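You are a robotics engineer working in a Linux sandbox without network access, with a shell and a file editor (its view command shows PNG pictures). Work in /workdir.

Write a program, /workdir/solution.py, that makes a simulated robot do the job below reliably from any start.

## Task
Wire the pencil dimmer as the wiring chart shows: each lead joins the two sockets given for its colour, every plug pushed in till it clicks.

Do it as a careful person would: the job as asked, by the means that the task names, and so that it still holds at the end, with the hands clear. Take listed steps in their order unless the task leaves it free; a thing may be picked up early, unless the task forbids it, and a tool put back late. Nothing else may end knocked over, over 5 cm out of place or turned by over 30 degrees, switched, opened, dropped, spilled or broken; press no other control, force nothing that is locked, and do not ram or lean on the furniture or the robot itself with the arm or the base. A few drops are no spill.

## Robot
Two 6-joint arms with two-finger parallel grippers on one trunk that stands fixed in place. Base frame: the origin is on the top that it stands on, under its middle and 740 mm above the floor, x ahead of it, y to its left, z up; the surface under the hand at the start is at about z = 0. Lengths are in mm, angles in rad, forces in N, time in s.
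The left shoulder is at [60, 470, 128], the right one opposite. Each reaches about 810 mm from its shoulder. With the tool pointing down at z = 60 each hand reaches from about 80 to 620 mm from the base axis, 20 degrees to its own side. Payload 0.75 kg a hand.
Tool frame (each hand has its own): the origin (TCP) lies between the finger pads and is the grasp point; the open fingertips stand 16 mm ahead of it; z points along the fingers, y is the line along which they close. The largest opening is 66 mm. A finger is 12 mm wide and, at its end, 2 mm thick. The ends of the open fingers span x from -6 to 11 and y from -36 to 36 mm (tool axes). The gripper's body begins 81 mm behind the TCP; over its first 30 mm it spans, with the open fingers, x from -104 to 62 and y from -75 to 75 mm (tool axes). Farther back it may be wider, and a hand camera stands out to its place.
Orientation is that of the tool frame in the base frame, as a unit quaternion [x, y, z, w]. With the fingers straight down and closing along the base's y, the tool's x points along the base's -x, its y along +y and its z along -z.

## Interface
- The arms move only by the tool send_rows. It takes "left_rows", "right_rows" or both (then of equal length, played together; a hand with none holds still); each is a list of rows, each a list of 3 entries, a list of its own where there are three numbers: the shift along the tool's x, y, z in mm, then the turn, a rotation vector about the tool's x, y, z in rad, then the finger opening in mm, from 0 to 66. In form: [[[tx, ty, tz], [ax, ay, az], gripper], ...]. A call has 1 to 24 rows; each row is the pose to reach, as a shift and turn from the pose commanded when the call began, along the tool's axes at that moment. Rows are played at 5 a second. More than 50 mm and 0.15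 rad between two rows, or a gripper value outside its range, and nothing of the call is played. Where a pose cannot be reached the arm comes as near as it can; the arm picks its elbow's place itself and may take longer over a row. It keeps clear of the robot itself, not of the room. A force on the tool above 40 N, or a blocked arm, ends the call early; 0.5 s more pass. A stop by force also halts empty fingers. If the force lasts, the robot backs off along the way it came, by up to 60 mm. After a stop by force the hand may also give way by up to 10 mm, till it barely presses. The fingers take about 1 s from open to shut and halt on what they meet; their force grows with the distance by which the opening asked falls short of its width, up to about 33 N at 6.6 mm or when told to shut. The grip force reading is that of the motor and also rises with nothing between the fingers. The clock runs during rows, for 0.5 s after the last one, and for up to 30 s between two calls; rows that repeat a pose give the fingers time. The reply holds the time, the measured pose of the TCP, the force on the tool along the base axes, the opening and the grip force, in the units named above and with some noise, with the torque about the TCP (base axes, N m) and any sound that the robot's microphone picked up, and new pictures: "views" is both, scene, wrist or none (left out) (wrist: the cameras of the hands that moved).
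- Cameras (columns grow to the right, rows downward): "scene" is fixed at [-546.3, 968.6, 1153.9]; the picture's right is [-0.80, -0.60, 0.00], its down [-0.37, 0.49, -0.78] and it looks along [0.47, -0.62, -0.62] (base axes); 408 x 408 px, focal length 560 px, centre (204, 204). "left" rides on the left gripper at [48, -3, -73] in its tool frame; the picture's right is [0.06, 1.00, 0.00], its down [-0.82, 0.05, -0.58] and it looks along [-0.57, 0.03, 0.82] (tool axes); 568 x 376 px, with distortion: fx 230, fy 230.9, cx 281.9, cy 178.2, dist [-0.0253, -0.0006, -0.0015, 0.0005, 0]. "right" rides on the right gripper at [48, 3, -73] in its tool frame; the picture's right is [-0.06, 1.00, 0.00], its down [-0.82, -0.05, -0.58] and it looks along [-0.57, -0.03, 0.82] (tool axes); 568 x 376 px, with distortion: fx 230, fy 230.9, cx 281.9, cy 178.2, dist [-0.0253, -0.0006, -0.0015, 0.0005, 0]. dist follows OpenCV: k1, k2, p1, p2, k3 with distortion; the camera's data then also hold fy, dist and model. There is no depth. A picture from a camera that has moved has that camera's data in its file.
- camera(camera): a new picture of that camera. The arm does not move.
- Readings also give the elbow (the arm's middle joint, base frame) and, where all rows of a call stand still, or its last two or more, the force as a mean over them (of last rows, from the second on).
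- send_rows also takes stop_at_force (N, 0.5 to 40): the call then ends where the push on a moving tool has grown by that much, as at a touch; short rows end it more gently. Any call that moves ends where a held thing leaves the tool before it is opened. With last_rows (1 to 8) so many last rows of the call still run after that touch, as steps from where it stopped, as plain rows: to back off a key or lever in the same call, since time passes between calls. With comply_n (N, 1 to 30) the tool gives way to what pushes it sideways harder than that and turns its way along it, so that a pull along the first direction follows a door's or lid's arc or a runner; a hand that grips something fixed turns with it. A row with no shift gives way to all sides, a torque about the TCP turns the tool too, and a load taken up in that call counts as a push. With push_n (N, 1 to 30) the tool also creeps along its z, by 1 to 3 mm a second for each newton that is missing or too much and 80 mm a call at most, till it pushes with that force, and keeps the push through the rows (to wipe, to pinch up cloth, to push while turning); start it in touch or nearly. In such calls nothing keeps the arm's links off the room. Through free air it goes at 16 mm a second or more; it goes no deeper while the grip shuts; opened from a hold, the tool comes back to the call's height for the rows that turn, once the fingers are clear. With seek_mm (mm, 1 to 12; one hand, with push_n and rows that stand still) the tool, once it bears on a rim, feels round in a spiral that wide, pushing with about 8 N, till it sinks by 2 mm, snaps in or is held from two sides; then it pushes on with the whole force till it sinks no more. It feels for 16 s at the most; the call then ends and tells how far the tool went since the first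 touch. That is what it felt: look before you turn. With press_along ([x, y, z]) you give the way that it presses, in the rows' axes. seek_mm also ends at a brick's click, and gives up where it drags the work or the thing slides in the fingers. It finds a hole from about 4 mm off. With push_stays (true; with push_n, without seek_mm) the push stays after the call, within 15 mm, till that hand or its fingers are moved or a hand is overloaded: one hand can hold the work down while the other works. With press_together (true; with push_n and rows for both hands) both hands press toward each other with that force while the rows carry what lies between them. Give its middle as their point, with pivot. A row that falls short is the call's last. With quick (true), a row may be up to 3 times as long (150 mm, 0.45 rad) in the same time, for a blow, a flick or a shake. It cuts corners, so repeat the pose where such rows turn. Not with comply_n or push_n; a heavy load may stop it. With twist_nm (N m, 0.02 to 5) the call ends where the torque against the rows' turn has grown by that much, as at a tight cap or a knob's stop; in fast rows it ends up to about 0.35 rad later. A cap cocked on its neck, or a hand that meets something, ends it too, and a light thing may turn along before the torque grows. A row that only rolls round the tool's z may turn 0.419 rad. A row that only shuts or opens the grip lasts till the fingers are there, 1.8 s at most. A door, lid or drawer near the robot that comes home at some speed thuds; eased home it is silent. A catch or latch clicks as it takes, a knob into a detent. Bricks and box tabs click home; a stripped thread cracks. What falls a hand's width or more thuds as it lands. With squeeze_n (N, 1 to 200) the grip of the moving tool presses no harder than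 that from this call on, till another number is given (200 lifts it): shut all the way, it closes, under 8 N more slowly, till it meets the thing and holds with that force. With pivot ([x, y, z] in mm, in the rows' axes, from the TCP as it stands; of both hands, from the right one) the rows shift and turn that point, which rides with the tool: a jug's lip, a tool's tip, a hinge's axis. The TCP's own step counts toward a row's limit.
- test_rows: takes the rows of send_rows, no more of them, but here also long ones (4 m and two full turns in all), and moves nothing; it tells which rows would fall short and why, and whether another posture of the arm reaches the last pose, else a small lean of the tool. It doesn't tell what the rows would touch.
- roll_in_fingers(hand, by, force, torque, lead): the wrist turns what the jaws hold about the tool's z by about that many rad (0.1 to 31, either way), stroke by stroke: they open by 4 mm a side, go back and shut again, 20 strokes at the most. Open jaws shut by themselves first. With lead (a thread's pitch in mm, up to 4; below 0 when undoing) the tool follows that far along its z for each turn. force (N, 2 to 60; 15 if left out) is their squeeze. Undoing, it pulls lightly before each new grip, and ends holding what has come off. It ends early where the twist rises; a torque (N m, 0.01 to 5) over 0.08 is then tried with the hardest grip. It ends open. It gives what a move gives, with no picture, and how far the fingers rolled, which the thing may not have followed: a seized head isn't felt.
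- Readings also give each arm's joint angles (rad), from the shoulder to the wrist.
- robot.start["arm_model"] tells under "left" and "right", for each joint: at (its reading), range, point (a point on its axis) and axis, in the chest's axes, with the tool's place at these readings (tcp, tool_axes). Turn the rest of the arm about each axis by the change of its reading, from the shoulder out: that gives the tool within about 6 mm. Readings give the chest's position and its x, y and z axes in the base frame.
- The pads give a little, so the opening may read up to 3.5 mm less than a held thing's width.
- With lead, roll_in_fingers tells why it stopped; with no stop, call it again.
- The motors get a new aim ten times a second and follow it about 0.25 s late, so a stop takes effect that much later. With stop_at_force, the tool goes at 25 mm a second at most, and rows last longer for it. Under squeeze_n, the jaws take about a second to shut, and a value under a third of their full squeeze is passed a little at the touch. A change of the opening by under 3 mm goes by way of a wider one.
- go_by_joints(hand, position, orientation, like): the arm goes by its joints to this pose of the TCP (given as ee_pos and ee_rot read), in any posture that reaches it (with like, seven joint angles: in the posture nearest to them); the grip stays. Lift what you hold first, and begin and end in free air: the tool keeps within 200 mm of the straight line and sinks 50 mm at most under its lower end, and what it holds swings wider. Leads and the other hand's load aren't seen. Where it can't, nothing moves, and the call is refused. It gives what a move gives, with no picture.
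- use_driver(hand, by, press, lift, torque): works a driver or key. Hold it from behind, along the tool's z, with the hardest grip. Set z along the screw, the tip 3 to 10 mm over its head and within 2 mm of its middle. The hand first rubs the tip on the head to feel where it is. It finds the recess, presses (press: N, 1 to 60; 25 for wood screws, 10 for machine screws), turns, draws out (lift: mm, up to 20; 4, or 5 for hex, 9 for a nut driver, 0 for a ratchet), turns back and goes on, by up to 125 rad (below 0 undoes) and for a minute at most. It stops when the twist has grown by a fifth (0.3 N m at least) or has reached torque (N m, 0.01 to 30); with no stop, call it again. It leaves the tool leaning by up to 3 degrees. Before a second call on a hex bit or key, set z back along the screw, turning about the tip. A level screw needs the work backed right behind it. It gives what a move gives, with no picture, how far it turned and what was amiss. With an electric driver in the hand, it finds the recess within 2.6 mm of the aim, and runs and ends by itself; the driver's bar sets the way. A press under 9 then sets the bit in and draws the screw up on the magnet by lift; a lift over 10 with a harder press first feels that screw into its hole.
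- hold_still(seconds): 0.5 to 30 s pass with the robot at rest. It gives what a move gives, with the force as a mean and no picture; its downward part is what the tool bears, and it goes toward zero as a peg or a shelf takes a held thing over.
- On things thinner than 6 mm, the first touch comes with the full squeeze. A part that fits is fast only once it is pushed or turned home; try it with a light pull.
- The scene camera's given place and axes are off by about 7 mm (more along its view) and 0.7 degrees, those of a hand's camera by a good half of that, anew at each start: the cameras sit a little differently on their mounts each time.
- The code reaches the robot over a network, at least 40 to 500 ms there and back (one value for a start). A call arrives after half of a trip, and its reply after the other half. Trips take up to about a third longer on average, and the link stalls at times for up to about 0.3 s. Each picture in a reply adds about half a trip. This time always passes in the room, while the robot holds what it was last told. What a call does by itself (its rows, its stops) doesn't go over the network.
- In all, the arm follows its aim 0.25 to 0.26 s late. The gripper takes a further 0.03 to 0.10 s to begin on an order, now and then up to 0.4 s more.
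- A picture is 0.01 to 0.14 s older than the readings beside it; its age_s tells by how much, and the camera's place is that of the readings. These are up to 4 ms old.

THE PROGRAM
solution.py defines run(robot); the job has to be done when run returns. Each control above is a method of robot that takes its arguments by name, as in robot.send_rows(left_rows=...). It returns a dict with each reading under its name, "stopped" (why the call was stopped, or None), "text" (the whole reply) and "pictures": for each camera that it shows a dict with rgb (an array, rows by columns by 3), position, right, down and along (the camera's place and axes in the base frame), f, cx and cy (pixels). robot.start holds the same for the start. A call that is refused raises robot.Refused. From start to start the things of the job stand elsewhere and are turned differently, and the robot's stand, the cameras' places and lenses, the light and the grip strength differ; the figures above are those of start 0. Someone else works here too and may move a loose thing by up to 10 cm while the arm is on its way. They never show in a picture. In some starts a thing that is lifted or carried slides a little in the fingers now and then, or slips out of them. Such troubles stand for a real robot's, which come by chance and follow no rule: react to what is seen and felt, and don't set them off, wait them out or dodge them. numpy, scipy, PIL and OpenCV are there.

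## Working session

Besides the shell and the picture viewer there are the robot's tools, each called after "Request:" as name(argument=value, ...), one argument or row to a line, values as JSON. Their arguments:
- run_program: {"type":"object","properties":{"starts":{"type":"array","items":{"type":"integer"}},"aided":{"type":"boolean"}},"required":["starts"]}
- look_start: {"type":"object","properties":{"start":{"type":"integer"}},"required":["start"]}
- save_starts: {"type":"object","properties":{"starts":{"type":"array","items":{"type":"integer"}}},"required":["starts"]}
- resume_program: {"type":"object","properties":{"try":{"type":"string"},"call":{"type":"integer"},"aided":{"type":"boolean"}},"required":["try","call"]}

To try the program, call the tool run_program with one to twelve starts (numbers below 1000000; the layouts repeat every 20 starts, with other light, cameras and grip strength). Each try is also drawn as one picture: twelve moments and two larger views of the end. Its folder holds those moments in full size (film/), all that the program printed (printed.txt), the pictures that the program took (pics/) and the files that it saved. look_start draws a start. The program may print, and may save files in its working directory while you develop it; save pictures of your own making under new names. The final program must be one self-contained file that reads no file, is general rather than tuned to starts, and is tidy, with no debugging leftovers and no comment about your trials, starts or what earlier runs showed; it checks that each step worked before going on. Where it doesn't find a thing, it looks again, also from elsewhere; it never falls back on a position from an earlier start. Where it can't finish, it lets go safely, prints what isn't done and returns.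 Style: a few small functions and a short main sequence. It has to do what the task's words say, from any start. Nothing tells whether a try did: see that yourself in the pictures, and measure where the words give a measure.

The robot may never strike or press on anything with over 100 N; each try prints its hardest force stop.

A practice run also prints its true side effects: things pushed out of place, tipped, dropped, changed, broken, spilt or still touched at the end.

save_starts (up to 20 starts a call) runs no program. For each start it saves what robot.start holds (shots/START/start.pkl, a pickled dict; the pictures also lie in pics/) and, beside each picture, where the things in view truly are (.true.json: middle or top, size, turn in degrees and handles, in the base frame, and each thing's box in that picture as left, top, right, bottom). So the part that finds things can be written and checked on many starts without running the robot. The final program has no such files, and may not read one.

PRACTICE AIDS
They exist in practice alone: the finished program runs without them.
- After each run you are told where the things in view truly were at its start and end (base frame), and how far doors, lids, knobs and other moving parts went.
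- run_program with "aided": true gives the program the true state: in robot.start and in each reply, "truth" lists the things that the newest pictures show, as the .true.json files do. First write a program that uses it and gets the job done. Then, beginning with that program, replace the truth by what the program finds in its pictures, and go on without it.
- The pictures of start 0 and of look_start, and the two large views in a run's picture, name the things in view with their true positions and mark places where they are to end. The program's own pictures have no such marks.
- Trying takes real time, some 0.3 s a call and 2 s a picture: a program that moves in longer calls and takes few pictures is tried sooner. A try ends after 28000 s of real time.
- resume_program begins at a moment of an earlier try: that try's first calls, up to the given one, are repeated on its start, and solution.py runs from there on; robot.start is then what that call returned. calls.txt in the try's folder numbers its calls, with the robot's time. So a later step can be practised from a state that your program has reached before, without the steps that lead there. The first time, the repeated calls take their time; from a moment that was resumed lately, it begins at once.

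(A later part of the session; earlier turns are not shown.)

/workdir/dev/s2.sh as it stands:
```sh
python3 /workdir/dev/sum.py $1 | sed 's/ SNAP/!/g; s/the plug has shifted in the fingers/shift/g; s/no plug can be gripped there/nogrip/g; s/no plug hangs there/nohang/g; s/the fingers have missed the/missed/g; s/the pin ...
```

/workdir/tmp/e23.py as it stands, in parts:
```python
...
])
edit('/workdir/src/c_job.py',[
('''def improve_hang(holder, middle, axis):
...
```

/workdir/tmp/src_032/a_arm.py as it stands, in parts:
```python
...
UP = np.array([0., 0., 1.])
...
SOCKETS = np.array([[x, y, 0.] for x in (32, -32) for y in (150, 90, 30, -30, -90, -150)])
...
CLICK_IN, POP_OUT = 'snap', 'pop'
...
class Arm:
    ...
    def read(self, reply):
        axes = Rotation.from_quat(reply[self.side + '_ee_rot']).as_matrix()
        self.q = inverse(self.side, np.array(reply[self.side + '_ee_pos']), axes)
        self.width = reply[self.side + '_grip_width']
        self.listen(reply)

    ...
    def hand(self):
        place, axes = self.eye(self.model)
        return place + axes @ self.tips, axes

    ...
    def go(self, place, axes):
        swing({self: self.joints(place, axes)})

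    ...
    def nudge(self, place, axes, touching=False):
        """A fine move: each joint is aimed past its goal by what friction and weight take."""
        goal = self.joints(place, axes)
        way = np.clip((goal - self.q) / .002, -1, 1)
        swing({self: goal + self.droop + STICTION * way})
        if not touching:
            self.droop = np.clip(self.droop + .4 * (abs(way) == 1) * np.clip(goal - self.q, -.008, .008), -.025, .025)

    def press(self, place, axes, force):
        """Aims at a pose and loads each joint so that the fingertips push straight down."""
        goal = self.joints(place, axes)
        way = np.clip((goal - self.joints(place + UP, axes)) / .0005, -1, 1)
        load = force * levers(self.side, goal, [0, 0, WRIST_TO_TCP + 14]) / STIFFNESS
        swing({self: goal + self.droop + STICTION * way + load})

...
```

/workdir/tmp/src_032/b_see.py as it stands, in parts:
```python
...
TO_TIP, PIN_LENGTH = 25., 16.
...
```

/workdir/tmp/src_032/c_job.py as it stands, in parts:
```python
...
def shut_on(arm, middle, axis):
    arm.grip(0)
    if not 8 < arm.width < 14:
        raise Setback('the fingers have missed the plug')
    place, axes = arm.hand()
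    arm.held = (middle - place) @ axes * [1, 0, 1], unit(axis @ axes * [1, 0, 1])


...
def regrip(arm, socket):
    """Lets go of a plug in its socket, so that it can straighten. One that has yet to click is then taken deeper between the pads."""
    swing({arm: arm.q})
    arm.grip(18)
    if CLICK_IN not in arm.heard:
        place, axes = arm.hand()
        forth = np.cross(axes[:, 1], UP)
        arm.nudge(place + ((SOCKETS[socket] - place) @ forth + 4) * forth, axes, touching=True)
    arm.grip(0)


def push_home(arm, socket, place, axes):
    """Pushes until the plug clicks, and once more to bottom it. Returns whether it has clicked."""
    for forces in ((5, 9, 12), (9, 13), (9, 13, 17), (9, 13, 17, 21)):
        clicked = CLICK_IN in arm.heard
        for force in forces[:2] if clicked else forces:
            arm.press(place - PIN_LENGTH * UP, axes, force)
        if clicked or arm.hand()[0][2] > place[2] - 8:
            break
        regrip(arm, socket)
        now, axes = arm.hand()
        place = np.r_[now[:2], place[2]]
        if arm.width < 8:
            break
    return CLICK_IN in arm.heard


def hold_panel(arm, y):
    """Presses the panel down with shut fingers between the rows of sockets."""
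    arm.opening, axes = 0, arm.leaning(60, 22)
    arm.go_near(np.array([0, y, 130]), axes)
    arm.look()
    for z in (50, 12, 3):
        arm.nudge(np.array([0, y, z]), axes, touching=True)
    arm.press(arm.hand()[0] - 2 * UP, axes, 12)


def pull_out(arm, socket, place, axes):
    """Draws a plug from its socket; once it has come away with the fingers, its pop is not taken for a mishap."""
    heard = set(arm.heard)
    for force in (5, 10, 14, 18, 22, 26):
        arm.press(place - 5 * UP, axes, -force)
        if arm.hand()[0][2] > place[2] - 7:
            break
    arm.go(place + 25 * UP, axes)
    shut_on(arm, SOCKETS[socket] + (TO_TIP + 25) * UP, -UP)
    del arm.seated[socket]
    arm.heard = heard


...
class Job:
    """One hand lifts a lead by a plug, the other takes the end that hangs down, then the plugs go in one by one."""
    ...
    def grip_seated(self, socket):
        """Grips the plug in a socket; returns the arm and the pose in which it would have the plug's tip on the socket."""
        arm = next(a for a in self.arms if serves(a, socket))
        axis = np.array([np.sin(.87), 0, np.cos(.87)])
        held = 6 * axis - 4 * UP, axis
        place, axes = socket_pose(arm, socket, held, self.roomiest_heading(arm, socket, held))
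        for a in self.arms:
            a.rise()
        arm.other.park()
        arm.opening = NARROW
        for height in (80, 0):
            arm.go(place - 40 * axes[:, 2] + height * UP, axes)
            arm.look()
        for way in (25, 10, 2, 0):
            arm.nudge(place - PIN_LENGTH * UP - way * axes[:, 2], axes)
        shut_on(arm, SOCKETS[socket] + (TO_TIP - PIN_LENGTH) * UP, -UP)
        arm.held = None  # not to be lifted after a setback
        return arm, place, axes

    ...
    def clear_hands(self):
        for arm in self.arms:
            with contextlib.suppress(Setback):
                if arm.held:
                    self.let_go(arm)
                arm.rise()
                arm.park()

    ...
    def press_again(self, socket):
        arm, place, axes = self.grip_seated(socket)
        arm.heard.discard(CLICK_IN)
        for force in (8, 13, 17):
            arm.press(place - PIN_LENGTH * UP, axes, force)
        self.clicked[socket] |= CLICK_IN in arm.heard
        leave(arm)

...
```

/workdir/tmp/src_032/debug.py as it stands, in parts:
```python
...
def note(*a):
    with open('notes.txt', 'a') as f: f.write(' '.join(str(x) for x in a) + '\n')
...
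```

```bash
cd /workdir && grep -v LOOK runs/033_start411/notes.txt | tr -s ' ' | cut -c1-150
```

```text
926 grip_seated.park L 1235.3 [-67.9 442.4 164.6] lag [ 8 -21 3 -3 -2 9] F [ 3 -4 0] w 65.6
927 grip_seated.go R 1239.2 [ 16.1 -172.5 125.8] lag [ -8 -22 1 17 -5 -14] F [13 1 2] w 28.0
929 grip_seated.go R 1241.2 [ 16.4 -174.2 53.7] lag [ 2 3 -4 3 -4 2] F [ 0 -3 7] w 28.0
931 grip_seated.nudge R 1242.7 [ 20.6 -164.6 26.7] lag [ 4 6 1 16 -5 -13] F [ 0 -1 6] w 28.0
932 grip_seated.nudge R 1243.5 [ 31. -154. 17.9] lag [ 3 -2 -8 8 -3 -3] F [-9 -5 4] w 28.0
933 grip_seated.nudge R 1244.4 [ 33.4 -149.1 13.3] lag [ 5 -2 -6 15 -6 -5] F [-10 -4 4] w 28.0
934 grip_seated.nudge R 1245.3 [ 31.9 -147.8 9.9] lag [ 3 -4 0 -11 -3 12] F [ 1 -2 6] w 28.0
935 grip_seated.shut_on.grip R 1246.6 [ 31.7 -147.9 8.9] lag [ 3 -6 -1 -14 -1 13] F [ 2 -1 5] w 11.4
PUSH 8 0 0
936 press R 1247.6 [ 31.4 -149.2 8.3] lag [ 1 7 5 -13 3 9] F [-1 2 7] w 11.0
[([366.0, -296.0, 52.0], 4), ([303.0, -294.0, 46.0], 0)]
PUSH 13 0 0
938 press R 1249.1 [ 31.3 -149.2 8.2] lag [ 5 11 12 -15 -7 10] F [2 5 9] w 11.0
[([366.0, -296.0, 52.0], 5), ([303.0, -294.0, 46.0], 0)]
PUSH 13 3 0
940 press R 1250.5 [ 31.3 -149.2 7.9] lag [ 14 16 7 -3 -11 2] F [-5 -3 13] w 11.0
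[([366.0, -296.0, 52.0], 5), ([303.0, -294.0, 46.0], 0)]
PUSH 13 -3 0
942 press R 1252.0 [ 31. -149.7 7.5] lag [ -2 3 20 -12 -5 3] F [12 11 5] w 11.0
[([365.0, -297.0, 51.0], 6), ([302.0, -294.0, 46.0], 0)]
PUSH 13 0 3
944 press R 1253.5 [ 31. -149.8 7.3] lag [ 14 4 19 -1 -10 0] F [11 -5 11] w 11.0
[([365.0, -296.0, 51.0], 6), ([302.0, -294.0, 46.0], 0)]
PUSH 13 0 -3
946 press R 1255.0 [ 30.9 -149.8 7.2] lag [ -3 17 5 -12 0 4] F [-3 6 11] w 11.0
[([365.0, -296.0, 51.0], 5), ([302.0, -294.0, 46.0], 0)]
PUSH 13 6 0
948 press R 1256.4 [ 31.6 -149.2 6.5] lag [19 19 3 9 -8 -5] F [ -9 -11 14] w 11.0
[([366.0, -296.0, 50.0], 3), ([302.0, -294.0, 46.0], 0)]
PUSH 13 -6 0
950 press R 1258.0 [ 30.4 -150.6 6.3] lag [-12 -2 24 -16 5 -4] F [20 12 6] w 11.0
[([364.0, -298.0, 50.0], 6), ([301.0, -295.0, 46.0], 0)]
PUSH 13 0 0
952 press R 1259.5 [ 29.9 -150.9 6.2] lag [ 10 9 9 -5 -10 3] F [ 7 -3 11] w 11.0
[([364.0, -298.0, 50.0], 6), ([301.0, -295.0, 46.0], 0)]
PUSH 17 0 0
954 press R 1260.9 [ 29.9 -150.8 6.2] lag [ 10 15 13 -12 -11 10] F [ 1 -5 18] w 11.0
[([364.0, -298.0, 50.0], 6), ([301.0, -295.0, 46.0], 0)]
PUSH 21 0 0
956 press R 1262.4 [ 30. -150.7 5.5] lag [ 8 19 18 -17 -11 -3] F [ 4 -1 16] w 11.0
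[([364.0, -297.0, 49.0], 5), ([301.0, -295.0, 46.0], 0)]
PUSH 25 0 0
958 press R 1263.9 [ 29.9 -150.7 5. ] lag [ 6 25 19 -34 -11 20] F [ 7 2 22] w 11.0
[([364.0, -297.0, 49.0], 5), ([301.0, -295.0, 46.0], 0)]
960 leave R 1265.4 [ 30.1 -150.7 4.7] lag [ 2 3 -5 -5 -5 10] F [-7 -1 11] w 11.0
961 leave.release.grip R 1267.3 [ 29.5 -149.6 4.9] lag [-1 3 -4 -2 -6 6] F [ 0 -2 0] w 28.0
962 release.go_near.go R 1268.5 [ 5.6 -186.5 39.6] lag [-13 -16 4 8 5 -18] F [11 3 -6] w 28.0
963 rise.go_near.go R 1269.8 [ 5.6 -185. 130. ] lag [-10 -25 -9 0 13 -7] F [ 3 0 -8] w 28.0
cpu 1.1032671520000001
```

```bash
cd /workdir && python3 dev/logs.py 33:411 2 1.0 937 945 951 959
```

```text
4
```

View /workdir/tmp/v.png

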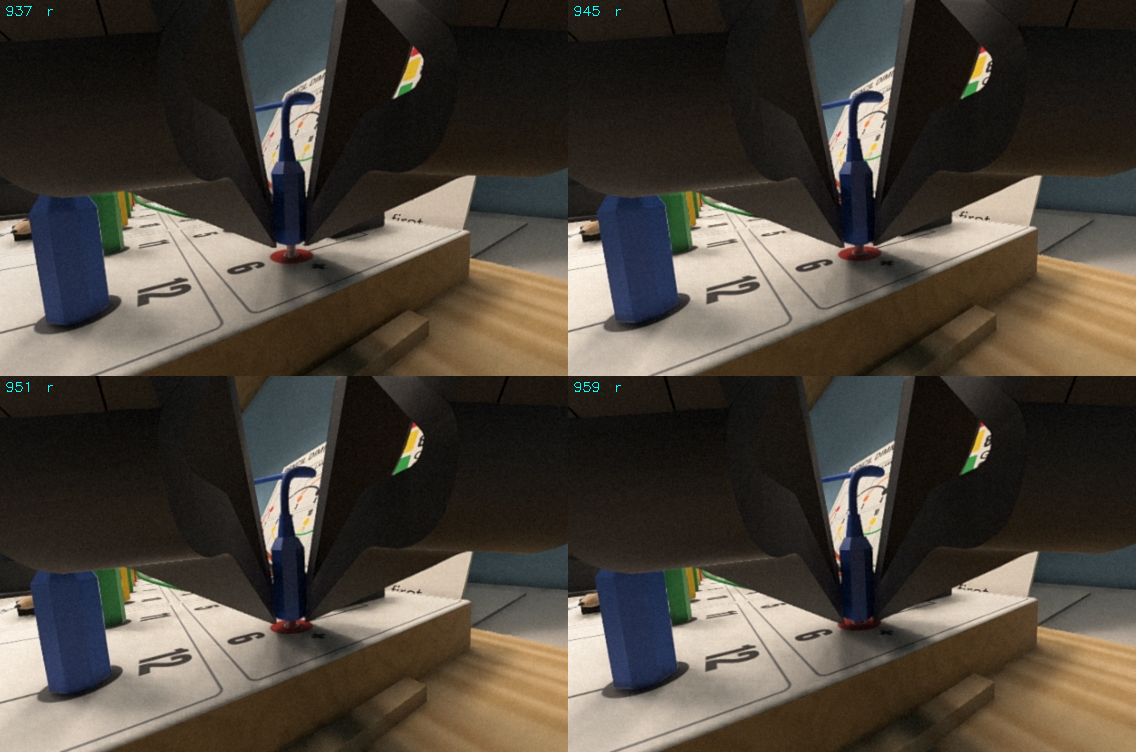

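```bash
cd /workdir && python3 - <<'E'
p='src/c_job.py'; s=open(p).read()
def rep(a,b):
    global s
    assert s.count(a)==1,a
    s=s.replace(a,b)
rep('''One that has yet to click is then taken deeper between the pads."""''','''One that has yet to click is then taken high up, well between the pads."""''')
rep('''arm.nudge(place + ((SOCKETS[socket] - place) @ forth + 4) * forth, axes, touching=True)''','''arm.nudge(place + ((SOCKETS[socket] - place) @ forth + 4) * forth + (20 - place[2]) * UP, axes, touching=True)''')
rep('''    arm.go(place + 25 * UP, axes)
    shut_on(arm, SOCKETS[socket] + (TO_TIP + 25) * UP, -UP)
''','''    arm.go(place + 35 * UP, axes)
    shut_on(arm, SOCKETS[socket] + TO_TIP * UP + arm.hand()[0] - place, -UP)
''')
rep('held = 6 * axis - 4 * UP, axis','held = 12 * axis - 4 * UP, axis')
rep('''        for force in (8, 13, 17):
            arm.press(place - PIN_LENGTH * UP, axes, force)
        self.clicked[socket] |= CLICK_IN in arm.heard
''','''        self.clicked[socket] |= push_home(arm, socket, place, axes)
''')
open(p,'w').write(s)
E
cat > src/x6.py <<'E'

def run(robot):
    job = Job(robot)
    job.clicked = {s: False for s in job.seated}
    for s in (5, 9, 2):
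        job.press_again(s); note('CLICKED', s, job.clicked[s])
    job.clear_hands()
E
python3 dev/mk2.py a_arm,b_see,c_job,x6,debug 32:411 925
```

```text
(no output)
```

Request:
resume_program(
  try="032_start411",
  call=925,
  aided=true,
)

```text
start 411: the program ran to its end; ended at 1335 s after 94 calls; force stops 0; side effects: none; picture: runs/034_start411/film.png
truly, at the start (base frame, mm): red patch lead middle [237.0, 190.0, 15.0]; red banana plug middle [216.0, 97.0, 18.0], turned 178.0 degrees; red banana plug middle [258.0, 97.0, 18.0], turned 178.0 degrees; yellow patch lead middle [237.0, -479.0, 15.0]; yellow banana plug middle [216.0, -386.0, 18.0], turned 178.0 degrees; yellow banana plug middle [258.0, -386.0, 18.0], turned 178.0 degrees; green patch lead middle [335.0, 190.0, 15.0]; green banana plug middle [314.0, 97.0, 18.0], turned 178.0 degrees; green banana plug middle [356.0, 97.0, 18.0], turned 178.0 degrees; blue patch lead middle [335.0, -480.0, 15.0]; blue banana plug middle [314.0, -386.0, 18.0], turned 178.0 degrees; blue banana plug middle [356.0, -386.0, 18.0], turned 178.0 degrees; orange patch lead middle [433.0, 190.0, 15.0]; orange banana plug middle [412.0, 97.0, 18.0], turned 178.0 degrees; orange banana plug middle [454.0, 97.0, 18.0], turned 178.0 degrees; black patch lead middle [433.0, -479.0, 15.0]
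truly, at the end (base frame, mm): red patch lead middle [336.0, -15.0, 79.0]; red banana plug middle [367.0, 5.0, 46.0], turned 176.0 degrees; red banana plug middle [303.0, 5.0, 46.0], turned -8.0 degrees; yellow patch lead middle [345.0, -112.0, 84.0]; yellow banana plug middle [302.0, -54.0, 46.0], turned 140.0 degrees; yellow banana plug middle [302.0, -175.0, 46.0], turned 7.0 degrees; green patch lead middle [334.0, -179.0, 57.0]; green banana plug middle [302.0, -114.0, 46.0], turned -175.0 degrees; green banana plug middle [302.0, -235.0, 46.0], turned -15.0 degrees; blue patch lead middle [348.0, -264.0, 102.0]; blue banana plug middle [367.0, -295.0, 46.0], turned 11.0 degrees; blue banana plug middle [302.0, -295.0, 46.0], turned -128.0 degrees; orange patch lead middle [404.0, -173.0, 64.0]; orange banana plug middle [367.0, -115.0, 46.0], turned 139.0 degrees; orange banana plug middle [366.0, -235.0, 46.0], turned -16.0 degrees; black patch lead middle [402.0, -124.0, 67.0]
```

```bash
cd /workdir && grep -v LOOK runs/034_start411/notes.txt | sed -E 's/^([0-9]+) [a-z_]+\./\1 /' | tr -s ' ' | cut -c1-130
```

```text
926 grip_seated.park L 1235.3 [-67.9 442.4 164.6] lag [ 8 -21 3 -3 -2 9] F [ 3 -4 0] w 65.6
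927 grip_seated.go R 1239.0 [ 17.3 -173. 132.3] lag [ -5 -22 1 13 -5 -6] F [13 1 2] w 28.0
929 grip_seated.go R 1240.8 [ 16.6 -174.4 61. ] lag [ 3 7 -3 7 -4 1] F [ 0 -3 6] w 28.0
931 grip_seated.nudge R 1242.3 [ 21.3 -164.7 33.3] lag [ 2 8 1 11 -3 -4] F [ 1 -1 6] w 28.0
932 grip_seated.nudge R 1243.1 [ 31. -153.9 24.2] lag [ 4 -2 -7 9 -5 -7] F [-10 -5 3] w 28.0
933 grip_seated.nudge R 1244.0 [ 33.1 -148.6 19.1] lag [ 5 -3 -3 5 -8 4] F [-6 -3 5] w 28.0
934 grip_seated.nudge R 1244.8 [ 34.1 -147.5 18. ] lag [ 1 0 -1 1 1 2] F [-2 -3 5] w 28.0
935 shut_on.grip R 1246.0 [ 33.6 -147. 17.2] lag [-1 -2 -2 1 2 3] F [-5 -1 5] w 11.4
936 push_home.press R 1246.9 [ 33.3 -147. 16.9] lag [ -5 5 9 -16 4 14] F [ 4 5 10] w 11.4
937 push_home.press R 1247.8 [ 32.5 -147.6 16.6] lag [ -3 12 13 -12 0 -6] F [5 4 8] w 11.2
938 push_home.press R 1248.7 [ 31.9 -148.1 16. ] lag [ 1 15 13 -21 -7 7] F [ 4 6 12] w 11.4
939 push_home.regrip R 1249.5 [ 31.9 -148.3 15.9] lag [ 0 0 0 1 1 -1] F [-3 2 4] w 11.2
940 regrip.grip R 1251.4 [ 31.5 -148.3 15.6] lag [ 0 0 1 8 1 -9] F [ 0 -1 -2] w 18.2
941 regrip.nudge R 1252.3 [ 31.7 -146.4 17.3] lag [ 3 -30 -13 -1 -2 7] F [ 2 -3 -10] w 18.2
942 regrip.grip R 1253.3 [ 32.7 -146.5 18.3] lag [ 2 -27 -10 3 1 3] F [ 2 -2 -5] w 11.2
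943 push_home.press R 1254.2 [ 32.1 -147.6 16.8] lag [ 2 12 12 -15 -4 8] F [12 3 12] w 11.2
944 push_home.press R 1255.0 [ 31.9 -147.8 16.4] lag [ 1 18 12 -33 -4 22] F [11 1 15] w 11.0
945 push_home.regrip R 1255.8 [ 32.1 -147.9 16.3] lag [ 1 -1 1 2 -1 0] F [-4 1 9] w 11.0
946 regrip.grip R 1257.3 [ 31.6 -148.3 16. ] lag [ 1 0 0 6 0 -4] F [ 0 -1 -2] w 17.9
947 regrip.nudge R 1258.2 [ 32.1 -147.4 16.9] lag [ 7 -32 -15 -10 -5 14] F [ 2 -3 -8] w 17.9
948 regrip.grip R 1259.2 [ 32.4 -147.6 17.5] lag [ 10 -31 -13 -2 -8 11] F [ 3 0 -6] w 11.0
949 push_home.press R 1260.0 [ 32.4 -148. 17.5] lag [ 2 10 16 -10 -9 14] F [ 3 7 14] w 11.0
950 push_home.press R 1260.9 [ 32.2 -148.3 16.8] lag [ 2 15 19 -16 -9 12] F [ 5 5 16] w 11.0
951 push_home.press R 1261.7 [ 31.9 -148.9 15.6] lag [ 4 19 21 -30 -11 18] F [11 3 18] w 11.0
952 push_home.regrip R 1262.6 [ 32. -149. 15.3] lag [-1 0 -1 -4 2 6] F [ 0 -1 8] w 11.0
953 regrip.grip R 1264.0 [ 31.5 -148.9 15. ] lag [ 0 -1 0 3 0 -1] F [ 0 -1 -2] w 17.9
954 regrip.nudge R 1264.9 [ 32.9 -146.6 17.4] lag [ 4 -32 -11 -1 -3 2] F [ 2 -4 -9] w 17.9
955 regrip.grip R 1265.9 [ 33.1 -146.7 18.3] lag [ 3 -29 -9 6 -2 -3] F [ 3 1 -8] w 11.0
956 push_home.press R 1266.7 [ 33.2 -146.8 18.1] lag [ 0 13 20 3 -6 -13] F [11 4 7] w 11.0
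957 push_home.press R 1267.6 [ 33.1 -147.3 17.6] lag [ 1 18 21 -9 -7 -6] F [11 6 9] w 11.0
958 push_home.press R 1268.4 [ 32.9 -147.9 16.6] lag [ 2 23 26 -7 -9 -4] F [10 6 16] w 11.0 heard: snap
959 push_home.press R 1269.3 [ 32.5 -148.3 16.1] lag [ 2 29 28 -17 -9 5] F [12 7 18] w 11.0
960 push_home.regrip R 1270.1 [ 32.4 -148.5 16.2] lag [ 0 1 2 12 1 -13] F [-5 6 0] w 11.0
961 regrip.grip R 1271.6 [ 31.9 -148.6 15.9] lag [ 2 0 5 24 -4 -16] F [ 0 -1 -2] w 17.9
962 regrip.grip R 1272.6 [ 32.7 -148.3 16.5] lag [ 0 1 3 10 0 -6] F [ 1 -1 1] w 11.0
963 leave R 1273.5 [ 32.7 -148.4 16.5] lag [ 1 0 0 0 -1 -2] F [-4 4 1] w 11.0
964 release.grip R 1274.9 [ 32.3 -148.5 16.2] lag [ 1 -1 2 11 -2 -9] F [-1 -1 -2] w 28.0
965 go_near.go R 1276.0 [ 13.2 -186.8 49.1] lag [ -2 -36 8 -12 7 14] F [12 2 -5] w 28.0
966 go_near.go R 1277.2 [ 14.3 -188.5 127.6] lag [ 6 -33 -10 -5 6 7] F [ 3 0 -9] w 28.0
CLICKED 5 True
967 grip_seated.park L 1278.1 [-68.4 443.1 166. ] lag [ 5 -16 3 0 -3 6] F [ 1 -1 0] w 65.6
968 grip_seated.go R 1281.7 [-58.6 -34.1 140.4] lag [ 10 8 0 -14 7 12] F [2 0 4] w 28.0
970 grip_seated.go R 1283.5 [-58.5 -32.1 63.5] lag [ 3 6 9 -11 -5 12] F [-1 1 5] w 28.0
972 grip_seated.nudge R 1284.9 [-49.5 -32.9 36.9] lag [ -8 10 5 -16 -11 11] F [-2 1 6] w 28.0
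973 grip_seated.nudge R 1285.8 [-36.2 -29.5 27. ] lag [ -3 7 -3 -24 -8 20] F [-4 -9 3] w 28.0
974 grip_seated.nudge R 1286.6 [-30.7 -30.9 17.6] lag [ -1 2 7 -14 -2 13] F [-2 -1 5] w 28.0
975 grip_seated.nudge R 1287.5 [-27.1 -30.5 18.7] lag [ 5 5 -8 -16 6 19] F [-4 -9 2] w 28.0
976 shut_on.grip R 1288.5 [-26. -29.2 18.9] lag [ 4 0 -5 -6 3 3] F [-2 -8 4] w 11.0
977 push_home.press R 1289.3 [-26.1 -29.1 18. ] lag [10 8 11 18 0 0] F [ 1 5 11] w 11.0 heard: snap
978 push_home.press R 1290.2 [-26.4 -29.7 16.7] lag [ 9 12 12 24 -2 -4] F [ 6 0 12] w 11.0
979 push_home.press R 1291.0 [-26.4 -29.8 16.6] lag [ 9 17 15 26 -4 -4] F [ 8 6 15] w 11.0
980 push_home.regrip R 1291.9 [-26.4 -29.8 16.6] lag [0 0 0 0 0 0] F [-3 0 7] w 10.9
981 regrip.grip R 1293.6 [-26.4 -29.8 16.6] lag [0 0 0 0 0 0] F [1 1 0] w 17.9
982 regrip.grip R 1294.6 [-26.4 -29.9 16.7] lag [ 0 0 0 -1 -1 -1] F [0 1 1] w 11.0
983 push_home.press R 1295.5 [-26.5 -29.7 16.6] lag [ 1 13 11 18 -8 -3] F [ 0 6 17] w 11.0
984 push_home.press R 1296.3 [-26.6 -29.7 16.6] lag [ 0 21 14 23 -10 -2] F [ 0 4 20] w 10.9
985 leave R 1297.2 [-26.6 -29.7 16.6] lag [0 0 0 0 0 0] F [-1 -1 9] w 10.9
986 release.grip R 1299.1 [-26.6 -29.7 16.6] lag [-1 -1 0 2 -1 -3] F [1 2 0] w 27.8
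987 go_near.go R 1300.1 [-72.1 -34.3 44.4] lag [ 5 -32 2 4 9 -3] F [ 4 12 -7] w 27.8
988 go_near.go R 1301.4 [-72.7 -35.2 126.7] lag [ -2 -31 -12 3 2 -13] F [ 2 2 -8] w 27.8
CLICKED 9 True
989 grip_seated.park R 1303.4 [ -75.6 -154.3 159.1] lag [ -4 -23 -7 7 0 2] F [ 2 3 -7] w 65.9
990 grip_seated.go L 1306.1 [ 5.3 46.8 127.6] lag [ 0 -7 -15 12 -16 -2] F [-6 20 -3] w 27.5
992 grip_seated.go L 1307.8 [ 5.2 41.8 56.4] lag [ 2 -9 12 18 -15 -12] F [ 1 -6 5] w 27.5
994 grip_seated.nudge L 1309.2 [18.6 39.5 30.2] lag [ 11 -2 -11 -2 -10 4] F [-8 18 6] w 27.5
995 grip_seated.nudge L 1310.0 [27.1 32.1 24.8] lag [ 12 5 -14 -7 -2 14] F [-10 19 6] w 27.5
996 grip_seated.nudge L 1310.9 [31.8 28.9 21.7] lag [ 14 9 -17 -6 1 16] F [-11 20 8] w 27.5
997 grip_seated.nudge L 1311.7 [33.4 27.2 20.5] lag [ 15 9 -14 -9 10 17] F [-10 21 7] w 27.4
998 shut_on.grip L 1312.8 [34. 27.1 20.1] lag [15 2 0 2 -4 8] F [-9 14 8] w 11.5
999 push_home.press L 1313.6 [34.1 27.2 19.6] lag [14 17 22 -7 -8 8] F [ 0 -10 17] w 11.5
1000 push_home.press L 1314.5 [33.8 27.1 18.6] lag [ 15 29 25 -16 -3 12] F [-2 -8 21] w 11.5
1001 push_home.press L 1315.3 [33.7 27.2 16.5] lag [ 15 37 23 -24 5 21] F [ 4 -22 24] w 11.5
1002 push_home.regrip L 1316.2 [33.7 27.5 16.6] lag [ 0 -1 5 8 -7 1] F [-7 22 7] w 11.4
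1003 regrip.grip L 1317.5 [32.5 25.1 19.7] lag [ 4 -3 15 5 -12 -1] F [-6 20 8] w 18.4
1004 regrip.nudge L 1318.3 [34.3 24.1 19.5] lag [13 4 -9 -3 4 10] F [-10 23 7] w 18.6
1005 regrip.grip L 1319.4 [36.3 24.9 19.8] lag [ 11 -2 5 2 -10 0] F [-11 24 7] w 11.8
1006 push_home.press L 1320.2 [36.8 25.2 18.9] lag [11 32 22 -7 -5 0] F [-7 6 23] w 11.5 heard: snap
1007 push_home.press L 1321.1 [36.5 25.1 17.9] lag [ 12 42 29 -16 -4 9] F [-4 4 24] w 11.5
1008 push_home.regrip L 1322.1 [36.6 25.2 17.9] lag [ 1 -6 14 9 -15 -11] F [-11 28 8] w 11.5
1009 regrip.grip L 1323.2 [36.7 23.1 19.5] lag [ 2 -8 19 4 -11 -7] F [-7 15 8] w 17.6
1010 regrip.grip L 1324.2 [38. 23.7 19.4] lag [ 0 -8 19 1 -11 -7] F [-3 3 11] w 11.7
1011 push_home.press L 1325.0 [38.4 23.8 19.2] lag [11 33 22 -7 -3 0] F [-6 3 21] w 11.5
1012 push_home.press L 1325.9 [38.4 23.8 19.1] lag [ 11 46 24 -18 2 5] F [-2 -3 26] w 11.5
1013 leave L 1326.9 [38.2 24.4 19.3] lag [ 1 0 1 -1 -6 1] F [-6 14 7] w 11.4
1014 release.grip L 1328.0 [38.5 24.6 19.3] lag [ 1 0 0 -1 -5 1] F [-5 13 8] w 27.8
1015 go_near.go L 1329.0 [ 7.2 46. 31.9] lag [-20 -51 15 -2 6 4] F [ 12 -24 -4] w 28.2
1016 go_near.go L 1330.3 [ 4.8 44. 103. ] lag [ 4 -55 -7 1 2 4] F [-2 3 -8] w 28.5
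CLICKED 2 True
1017 go_near.go L 1331.1 [ 4.7 43.6 128.8] lag [ 0 -16 -4 0 2 1] F [-7 25 -6] w 28.5
1018 park L 1333.8 [-66.1 440.5 164.1] lag [ 9 -29 7 -4 3 8] F [ 7 -7 4] w 65.9
1019 park R 1334.6 [ -75.2 -154.9 163.7] lag [ 4 -15 1 0 -7 7] F [ 3 3 -1] w 65.9
cpu 1.6328710460000002
```

```bash
cd /workdir && python3 - <<'E'
p='src/c_job.py'; s=open(p).read()
a=s.index('def push_home'); b=s.index('def hold_panel')
s=s[:a]+'''def push_home(arm, socket, place, axes):
    """Pushes until the plug clicks, and once more to bottom it. Returns whether it has clicked.

    Once the plug has straightened, the hand steers against its own drift, which would cock the plug again.
    """
    for steering, forces in ((0, (5, 9, 12)), (3, (9, 13, 15)), (4, (9, 13, 17, 17)), (5, (9, 13, 17, 21)), (3, (9, 13))):
        clicked = CLICK_IN in arm.heard
        for force in forces[:2] if clicked else forces:
            drift = np.clip(arm.hand()[0] - place, -1.5, 1.5) * [1, 1, 0]
            arm.press(place - steering * drift - PIN_LENGTH * UP, axes, force)
        if clicked or arm.hand()[0][2] > place[2] - 8:
            break
        regrip(arm, socket)
        now, axes = arm.hand()
        place = np.r_[now[:2], place[2]]
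        if arm.width < 8:
            break
    return CLICK_IN in arm.heard


'''+s[b:]
open(p,'w').write(s)
E
sed -i 's/for s in (5, 9, 2)/for s in (5,)/' src/x6.py
python3 dev/mk2.py a_arm,b_see,c_job,x6,debug 32:411 925
```

```text
(no output)
```

Request:
resume_program(
  try="032_start411",
  call=925,
  aided=true,
)

```text
start 411: the program ran to its end; ended at 1269 s after 31 calls; force stops 0; side effects: none; picture: runs/035_start411/film.png
truly, at the start (base frame, mm): red patch lead middle [237.0, 190.0, 15.0]; red banana plug middle [216.0, 97.0, 18.0], turned 178.0 degrees; red banana plug middle [258.0, 97.0, 18.0], turned 178.0 degrees; yellow patch lead middle [237.0, -479.0, 15.0]; yellow banana plug middle [216.0, -386.0, 18.0], turned 178.0 degrees; yellow banana plug middle [258.0, -386.0, 18.0], turned 178.0 degrees; green patch lead middle [335.0, 190.0, 15.0]; green banana plug middle [314.0, 97.0, 18.0], turned 178.0 degrees; green banana plug middle [356.0, 97.0, 18.0], turned 178.0 degrees; blue patch lead middle [335.0, -480.0, 15.0]; blue banana plug middle [314.0, -386.0, 18.0], turned 178.0 degrees; blue banana plug middle [356.0, -386.0, 18.0], turned 178.0 degrees; orange patch lead middle [433.0, 190.0, 15.0]; orange banana plug middle [412.0, 97.0, 18.0], turned 178.0 degrees; orange banana plug middle [454.0, 97.0, 18.0], turned 178.0 degrees; black patch lead middle [433.0, -479.0, 15.0]
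truly, at the end (base frame, mm): red patch lead middle [336.0, -15.0, 79.0]; red banana plug middle [366.0, 6.0, 46.0], turned 177.0 degrees; red banana plug middle [302.0, 6.0, 46.0], turned -8.0 degrees; yellow patch lead middle [346.0, -114.0, 84.0]; yellow banana plug middle [302.0, -54.0, 46.0], turned 139.0 degrees; yellow banana plug middle [302.0, -174.0, 48.0], turned 5.0 degrees; green patch lead middle [335.0, -179.0, 57.0]; green banana plug middle [302.0, -114.0, 46.0], turned 177.0 degrees; green banana plug middle [302.0, -234.0, 46.0], turned -15.0 degrees; blue patch lead middle [348.0, -264.0, 102.0]; blue banana plug middle [366.0, -295.0, 46.0], turned 13.0 degrees; blue banana plug middle [302.0, -294.0, 46.0], turned -128.0 degrees; orange patch lead middle [403.0, -169.0, 66.0]; orange banana plug middle [366.0, -114.0, 51.0], turned 143.0 degrees; orange banana plug middle [366.0, -234.0, 46.0], turned -16.0 degrees; black patch lead middle [402.0, -123.0, 66.0]
```

```bash
cd /workdir && grep -v LOOK runs/035_start411/notes.txt | sed -E 's/^([0-9]+) [a-z_]+\./\1 /' | tr -s ' ' | cut -c1-130 | tail -n +7
```

```text
934 grip_seated.nudge R 1244.8 [ 33.7 -147.5 17.6] lag [ 1 -1 0 10 1 -5] F [-4 -3 4] w 28.0
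935 shut_on.grip R 1246.0 [ 33.3 -147.3 17.1] lag [ 2 -3 0 11 -3 -6] F [-6 -3 4] w 11.4
936 push_home.press R 1246.9 [ 33.1 -147.5 16.5] lag [-3 4 10 -6 4 4] F [4 3 9] w 11.4
937 push_home.press R 1247.7 [ 32.9 -147.6 16.2] lag [ -2 9 14 -11 -1 6] F [ 6 5 11] w 11.4
938 push_home.press R 1248.6 [ 32.7 -147.6 15.9] lag [ -1 13 14 -22 -4 12] F [ 6 4 14] w 11.4
939 push_home.regrip R 1249.4 [ 32.6 -147.7 15.8] lag [ 0 0 1 4 0 -4] F [-3 2 4] w 11.4
940 regrip.grip R 1251.3 [ 32.3 -147.8 15.5] lag [-1 1 0 5 2 -9] F [ 0 -1 -2] w 18.2
941 regrip.nudge R 1252.1 [ 32.6 -146.4 17.8] lag [ 4 -31 -9 8 -5 -4] F [ 2 -2 -10] w 18.2
942 regrip.grip R 1253.1 [ 33.1 -146.2 18.2] lag [ 3 -30 -8 7 -4 -1] F [ 2 -2 -6] w 11.4
943 push_home.press R 1254.0 [ 32.8 -147.6 16.5] lag [ 0 12 9 -22 1 11] F [13 5 11] w 11.0
944 push_home.press R 1255.0 [ 32.6 -147.6 15. ] lag [ 8 24 7 -18 5 14] F [ 6 -2 14] w 11.0
945 push_home.press R 1255.9 [ 32.4 -147.9 13.9] lag [ 10 24 7 -21 1 19] F [ 0 0 12] w 11.0
946 push_home.regrip R 1256.8 [ 32.4 -147.9 13.6] lag [ 0 -1 2 5 0 -3] F [-2 2 4] w 11.0 heard: snap
947 regrip.grip R 1258.2 [ 32. -147.9 13.2] lag [-1 -1 0 1 2 -2] F [ 0 -1 -2] w 18.1
948 regrip.grip R 1259.2 [ 32.4 -147.8 13.4] lag [ 0 -2 1 1 0 6] F [-1 1 1] w 11.0
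949 push_home.press R 1260.1 [ 31.6 -148.7 12.8] lag [ 1 -3 13 -19 -3 7] F [11 6 2] w 11.0
950 push_home.press R 1260.9 [ 31.9 -148.8 12. ] lag [ 10 13 6 -16 -6 9] F [-3 -6 11] w 11.0
951 leave R 1261.8 [ 32.1 -148.8 12. ] lag [-1 0 1 4 2 -8] F [-1 -4 7] w 11.0
952 release.grip R 1263.2 [ 31.6 -148.9 11.7] lag [ -1 0 1 9 1 -10] F [ 0 -1 -2] w 28.0
953 go_near.go R 1264.3 [ 9.9 -184.2 45.5] lag [-15 -29 6 -7 12 -5] F [11 2 -6] w 28.0
954 go_near.go R 1265.5 [ 11.6 -185. 128.5] lag [ 0 -33 -6 -1 9 1] F [ 4 0 -9] w 28.0
CLICKED 5 True
955 park L 1266.3 [-68.3 443.2 165.5] lag [ 6 -17 2 -2 -3 7] F [ 1 -1 0] w 65.6
956 park R 1268.9 [ -75.5 -156.2 163.1] lag [ 16 -2 -12 -12 7 17] F [-6 -7 -6] w 65.9
cpu 0.5319134280000001
```

```bash
cd /workdir && sed -i 's/(4, (9, 13, 17, 17)), (5, (9, 13, 17, 21))/(3, (9, 13, 17, 17)), (4, (9, 13, 17, 21))/' src/c_job.py && python3 dev/mk2.py a_arm,b_see,c_job,debug,faults3 && grep -n 'steering, forces' solution.py
```

```text
695:    for steering, forces in ((0, (5, 9, 12)), (3, (9, 13, 15)), (3, (9, 13, 17, 17)), (4, (9, 13, 17, 21)), (3, (9, 13))):
```

Request:
run_program(
  starts=[317,404,411,406,413],
  aided=true,
)

```text
start 317: the program ran to its end; ended at 1178 s after 888 calls; force stops 0; side effects: none; picture: runs/036_start317/film.png
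truly, at the start (base frame, mm): red patch lead middle [237.0, 240.0, 15.0]; red banana plug middle [216.0, 146.0, 18.0], turned 178.0 degrees; red banana plug middle [258.0, 146.0, 18.0], turned 178.0 degrees; yellow patch lead middle [237.0, -430.0, 15.0]; yellow banana plug middle [216.0, -336.0, 18.0], turned 178.0 degrees; yellow banana plug middle [258.0, -336.0, 18.0], turned 178.0 degrees; green patch lead middle [335.0, 240.0, 15.0]; green banana plug middle [314.0, 146.0, 18.0], turned 178.0 degrees; green banana plug middle [356.0, 146.0, 18.0], turned 178.0 degrees; blue patch lead middle [335.0, -430.0, 15.0]; blue banana plug middle [314.0, -336.0, 18.0], turned 178.0 degrees; blue banana plug middle [356.0, -336.0, 18.0], turned 178.0 degrees; orange patch lead middle [433.0, 240.0, 15.0]; orange banana plug middle [412.0, 146.0, 18.0], turned 178.0 degrees; orange banana plug middle [454.0, 146.0, 18.0], turned 178.0 degrees; black patch lead middle [433.0, -430.0, 15.0]
truly, at the end (base frame, mm): red patch lead middle [328.0, 72.0, 117.0]; red banana plug middle [302.0, 55.0, 46.0], turned -5.0 degrees; red banana plug middle [366.0, 55.0, 46.0], turned 149.0 degrees; yellow patch lead middle [336.0, -52.0, 74.0]; yellow banana plug middle [302.0, -5.0, 46.0], turned 149.0 degrees; yellow banana plug middle [302.0, -125.0, 46.0], turned 7.0 degrees; green patch lead middle [328.0, -112.0, 59.0]; green banana plug middle [302.0, -65.0, 46.0], turned -176.0 degrees; green banana plug middle [302.0, -185.0, 46.0], turned -11.0 degrees; blue patch lead middle [350.0, -212.0, 106.0]; blue banana plug middle [366.0, -245.0, 46.0], turned 23.0 degrees; blue banana plug middle [302.0, -245.0, 46.0], turned -23.0 degrees; orange patch lead middle [404.0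, -122.0, 65.0]; orange banana plug middle [366.0, -65.0, 46.0], turned 142.0 degrees; orange banana plug middle [366.0, -185.0, 46.0], turned -14.0 degrees; black patch lead middle [402.0, -74.0, 68.0]

start 404: the program ran to its end; ended at 1571 s after 1004 calls; force stops 0; side effects: none; picture: runs/036_start404/film.png
truly, at the start (base frame, mm): red patch lead middle [237.0, 240.0, 15.0]; red banana plug middle [216.0, 146.0, 18.0], turned 178.0 degrees; red banana plug middle [258.0, 146.0, 18.0], turned 178.0 degrees; yellow patch lead middle [237.0, -430.0, 15.0]; yellow banana plug middle [216.0, -336.0, 18.0], turned 178.0 degrees; yellow banana plug middle [258.0, -336.0, 18.0], turned 178.0 degrees; green patch lead middle [335.0, 240.0, 15.0]; green banana plug middle [314.0, 146.0, 18.0], turned 178.0 degrees; green banana plug middle [356.0, 146.0, 18.0], turned 178.0 degrees; blue patch lead middle [335.0, -430.0, 15.0]; blue banana plug middle [314.0, -336.0, 18.0], turned 178.0 degrees; blue banana plug middle [356.0, -336.0, 18.0], turned 178.0 degrees; orange patch lead middle [433.0, 240.0, 15.0]; orange banana plug middle [412.0, 146.0, 18.0], turned 178.0 degrees; orange banana plug middle [454.0, 146.0, 18.0], turned 178.0 degrees; black patch lead middle [433.0, -430.0, 15.0]
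truly, at the end (base frame, mm): red patch lead middle [331.0, 70.0, 119.0]; red banana plug middle [303.0, 55.0, 46.0], turned -3.0 degrees; red banana plug middle [367.0, 55.0, 46.0], turned 148.0 degrees; yellow patch lead middle [343.0, -74.0, 72.0]; yellow banana plug middle [303.0, -5.0, 46.0], turned 144.0 degrees; yellow banana plug middle [302.0, -125.0, 46.0], turned 6.0 degrees; green patch lead middle [330.0, -126.0, 69.0]; green banana plug middle [303.0, -65.0, 46.0], turned 178.0 degrees; green banana plug middle [302.0, -185.0, 46.0], turned -12.0 degrees; blue patch lead middle [330.0, -220.0, 108.0]; blue banana plug middle [366.0, -245.0, 46.0], turned 67.0 degrees; blue banana plug middle [302.0, -245.0, 46.0], turned -118.0 degrees; orange patch lead middle [346.0, -140.0, 63.0]; orange banana plug middle [367.0, -65.0, 46.0], turned 16.0 degrees; orange banana plug middle [366.0, -185.0, 46.0], turned -13.0 degrees; black patch lead middle [398.0, -80.0, 68.0]

start 411: the program ran to its end; ended at 1110 s after 838 calls; force stops 0; side effects: none; picture: runs/036_start411/film.png
truly, at the start (base frame, mm): red patch lead middle [237.0, 190.0, 15.0]; red banana plug middle [216.0, 97.0, 18.0], turned 178.0 degrees; red banana plug middle [258.0, 97.0, 18.0], turned 178.0 degrees; yellow patch lead middle [237.0, -479.0, 15.0]; yellow banana plug middle [216.0, -386.0, 18.0], turned 178.0 degrees; yellow banana plug middle [258.0, -386.0, 18.0], turned 178.0 degrees; green patch lead middle [335.0, 190.0, 15.0]; green banana plug middle [314.0, 97.0, 18.0], turned 178.0 degrees; green banana plug middle [356.0, 97.0, 18.0], turned 178.0 degrees; blue patch lead middle [335.0, -480.0, 15.0]; blue banana plug middle [314.0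, -386.0, 18.0], turned 178.0 degrees; blue banana plug middle [356.0, -386.0, 18.0], turned 178.0 degrees; orange patch lead middle [433.0, 190.0, 15.0]; orange banana plug middle [412.0, 97.0, 18.0], turned 178.0 degrees; orange banana plug middle [454.0, 97.0, 18.0], turned 178.0 degrees; black patch lead middle [433.0, -479.0, 15.0]
truly, at the end (base frame, mm): red patch lead middle [346.0, -25.0, 106.0]; red banana plug middle [366.0, 5.0, 46.0], turned 149.0 degrees; red banana plug middle [302.0, 5.0, 46.0], turned -93.0 degrees; yellow patch lead middle [337.0, -101.0, 77.0]; yellow banana plug middle [302.0, -55.0, 46.0], turned 148.0 degrees; yellow banana plug middle [302.0, -175.0, 46.0], turned 5.0 degrees; green patch lead middle [328.0, -168.0, 59.0]; green banana plug middle [302.0, -115.0, 46.0], turned -178.0 degrees; green banana plug middle [302.0, -235.0, 46.0], turned -17.0 degrees; blue patch lead middle [353.0, -268.0, 111.0]; blue banana plug middle [367.0, -295.0, 46.0], turned 13.0 degrees; blue banana plug middle [303.0, -295.0, 46.0], turned -87.0 degrees; orange patch lead middle [404.0, -172.0, 65.0]; orange banana plug middle [366.0, -115.0, 46.0], turned 140.0 degrees; orange banana plug middle [367.0, -235.0, 46.0], turned -15.0 degrees; black patch lead middle [402.0, -123.0, 67.0]

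start 406: the program ran to its end; ended at 1264 s after 833 calls; force stops 0; side effects: none; picture: runs/036_start406/film.png
truly, at the start (base frame, mm): red patch lead middle [237.0, 190.0, 15.0]; red banana plug middle [216.0, 97.0, 18.0], turned 178.0 degrees; red banana plug middle [258.0, 97.0, 18.0], turned 178.0 degrees; yellow patch lead middle [237.0, -479.0, 15.0]; yellow banana plug middle [216.0, -386.0, 18.0], turned 178.0 degrees; yellow banana plug middle [258.0, -386.0, 18.0], turned 178.0 degrees; green patch lead middle [335.0, 190.0, 15.0]; green banana plug middle [314.0, 97.0, 18.0], turned 178.0 degrees; green banana plug middle [356.0, 97.0, 18.0], turned 178.0 degrees; blue patch lead middle [335.0, -480.0, 15.0]; blue banana plug middle [314.0, -386.0, 18.0], turned 178.0 degrees; blue banana plug middle [356.0, -386.0, 18.0], turned 178.0 degrees; orange patch lead middle [433.0, 190.0, 15.0]; orange banana plug middle [412.0, 97.0, 18.0], turned 178.0 degrees; orange banana plug middle [454.0, 97.0, 18.0], turned 178.0 degrees; black patch lead middle [433.0, -479.0, 15.0]
truly, at the end (base frame, mm): red patch lead middle [338.0, -27.0, 99.0]; red banana plug middle [367.0, 5.0, 46.0], turned 152.0 degrees; red banana plug middle [302.0, 5.0, 46.0], turned -94.0 degrees; yellow patch lead middle [334.0, -102.0, 70.0]; yellow banana plug middle [302.0, -55.0, 46.0], turned 151.0 degrees; yellow banana plug middle [302.0, -175.0, 46.0], turned 5.0 degrees; green patch lead middle [330.0, -171.0, 60.0]; green banana plug middle [302.0, -115.0, 46.0], turned 179.0 degrees; green banana plug middle [302.0, -235.0, 46.0], turned -21.0 degrees; blue patch lead middle [351.0, -264.0, 109.0]; blue banana plug middle [366.0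, -296.0, 46.0], turned 12.0 degrees; blue banana plug middle [302.0, -295.0, 46.0], turned -24.0 degrees; orange patch lead middle [404.0, -172.0, 65.0]; orange banana plug middle [367.0, -115.0, 46.0], turned 151.0 degrees; orange banana plug middle [366.0, -235.0, 46.0], turned -19.0 degrees; black patch lead middle [402.0, -124.0, 66.0]

start 413: the program ran to its end; ended at 1477 s after 989 calls; force stops 0; side effects: none; picture: runs/036_start413/film.png
truly, at the start (base frame, mm): red patch lead middle [237.0, 240.0, 15.0]; red banana plug middle [216.0, 147.0, 18.0], turned 178.0 degrees; red banana plug middle [258.0, 147.0, 18.0], turned 178.0 degrees; yellow patch lead middle [237.0, -429.0, 15.0]; yellow banana plug middle [216.0, -336.0, 18.0], turned 178.0 degrees; yellow banana plug middle [258.0, -336.0, 18.0], turned 178.0 degrees; green patch lead middle [335.0, 240.0, 15.0]; green banana plug middle [314.0, 147.0, 18.0], turned 178.0 degrees; green banana plug middle [356.0, 147.0, 18.0], turned 178.0 degrees; blue patch lead middle [335.0, -430.0, 15.0]; blue banana plug middle [314.0, -336.0, 18.0], turned 178.0 degrees; blue banana plug middle [356.0, -336.0, 18.0], turned 178.0 degrees; orange patch lead middle [433.0, 240.0, 15.0]; orange banana plug middle [412.0, 147.0, 18.0], turned 178.0 degrees; orange banana plug middle [454.0, 147.0, 18.0], turned 178.0 degrees; black patch lead middle [433.0, -429.0, 15.0]
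truly, at the end (base frame, mm): red patch lead middle [344.0, 30.0, 121.0]; red banana plug middle [367.0, 55.0, 46.0], turned 150.0 degrees; red banana plug middle [303.0, 55.0, 46.0], turned -95.0 degrees; yellow patch lead middle [344.0, -74.0, 74.0]; yellow banana plug middle [303.0, -5.0, 46.0], turned 146.0 degrees; yellow banana plug middle [302.0, -125.0, 46.0], turned 4.0 degrees; green patch lead middle [330.0, -125.0, 70.0]; green banana plug middle [303.0, -65.0, 46.0], turned 179.0 degrees; green banana plug middle [302.0, -185.0, 46.0], turned -13.0 degrees; blue patch lead middle [336.0, -213.0, 102.0]; blue banana plug middle [366.0, -245.0, 46.0], turned 70.0 degrees; blue banana plug middle [302.0, -245.0, 46.0], turned -73.0 degrees; orange patch lead middle [346.0, -138.0, 64.0]; orange banana plug middle [367.0, -65.0, 46.0], turned 17.0 degrees; orange banana plug middle [366.0, -185.0, 46.0], turned -12.0 degrees; black patch lead middle [394.0, -89.0, 81.0]
```

```bash
cd /workdir && bash dev/s2.sh 036
```

```text
036_start317 chart ok 
  yellow: |336 |349 |366 *noclick* |400 e0p1! |426 *injected* 
  red: |620 |633 |653 e0p1! |681 |695 |697 *noclick* |732 e1p4! e1p12! e1p21! e1p30! 
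  PRINT Not wired: nothing 
036_start404 chart ok 
  orange: |26 |65 |82 *noclick* |116 *shift* |130 |134 |148 e0p1! |174 e1p2! 
  yellow: |419 |432 |449 *noclick* |481 e1p7! |535 *injected* 
  blue: |562 |601 |621 *noclick* |658 *shift* |672 |676 |694 e0p4! |729 |743 |745 e0p4! 
  red: |782 |821 |841 e0p2! |871 |885 |887 *noclick* |922 e0p3! e0p8! 
  PRINT Not wired: nothing 
036_start406 chart ok 
  yellow: |309 |322 |339 *noclick* |372 e0p2! |397 *injected* 
  red: |569 |582 |602 e0p1! |631 |645 |647 *noclick* |681 e0p4! e0p12! e0p22! e0p30! 
  PRINT Not wired: nothing 
036_start411 chart ok 
  yellow: |317 |330 |347 *noclick* |381 e0p1! |406 *injected* 
  red: |574 |587 |607 e0p1! |634 |648 |650 *noclick* |682 e0p2! e0p10! e0p19! e0p28! 
  PRINT Not wired: nothing 
036_start413 chart ok 
  orange: |26 |65 |82 *noclick* |119 *shift* |133 |137 |151 e0p1! |177 e0p1! 
  yellow: |408 |421 |438 *noclick* |467 e0p4! |501 *injected* 
  blue: |529 |568 |590 *noclick* |656 *shift* |670 |674 |698 e0p1! |725 |739 |741 e0p1! 
  red: |769 |808 |828 e0p2! |854 |868 |870 *noclick* |903 e0p2! e0p10! 
  PRINT Not wired: nothing 
```

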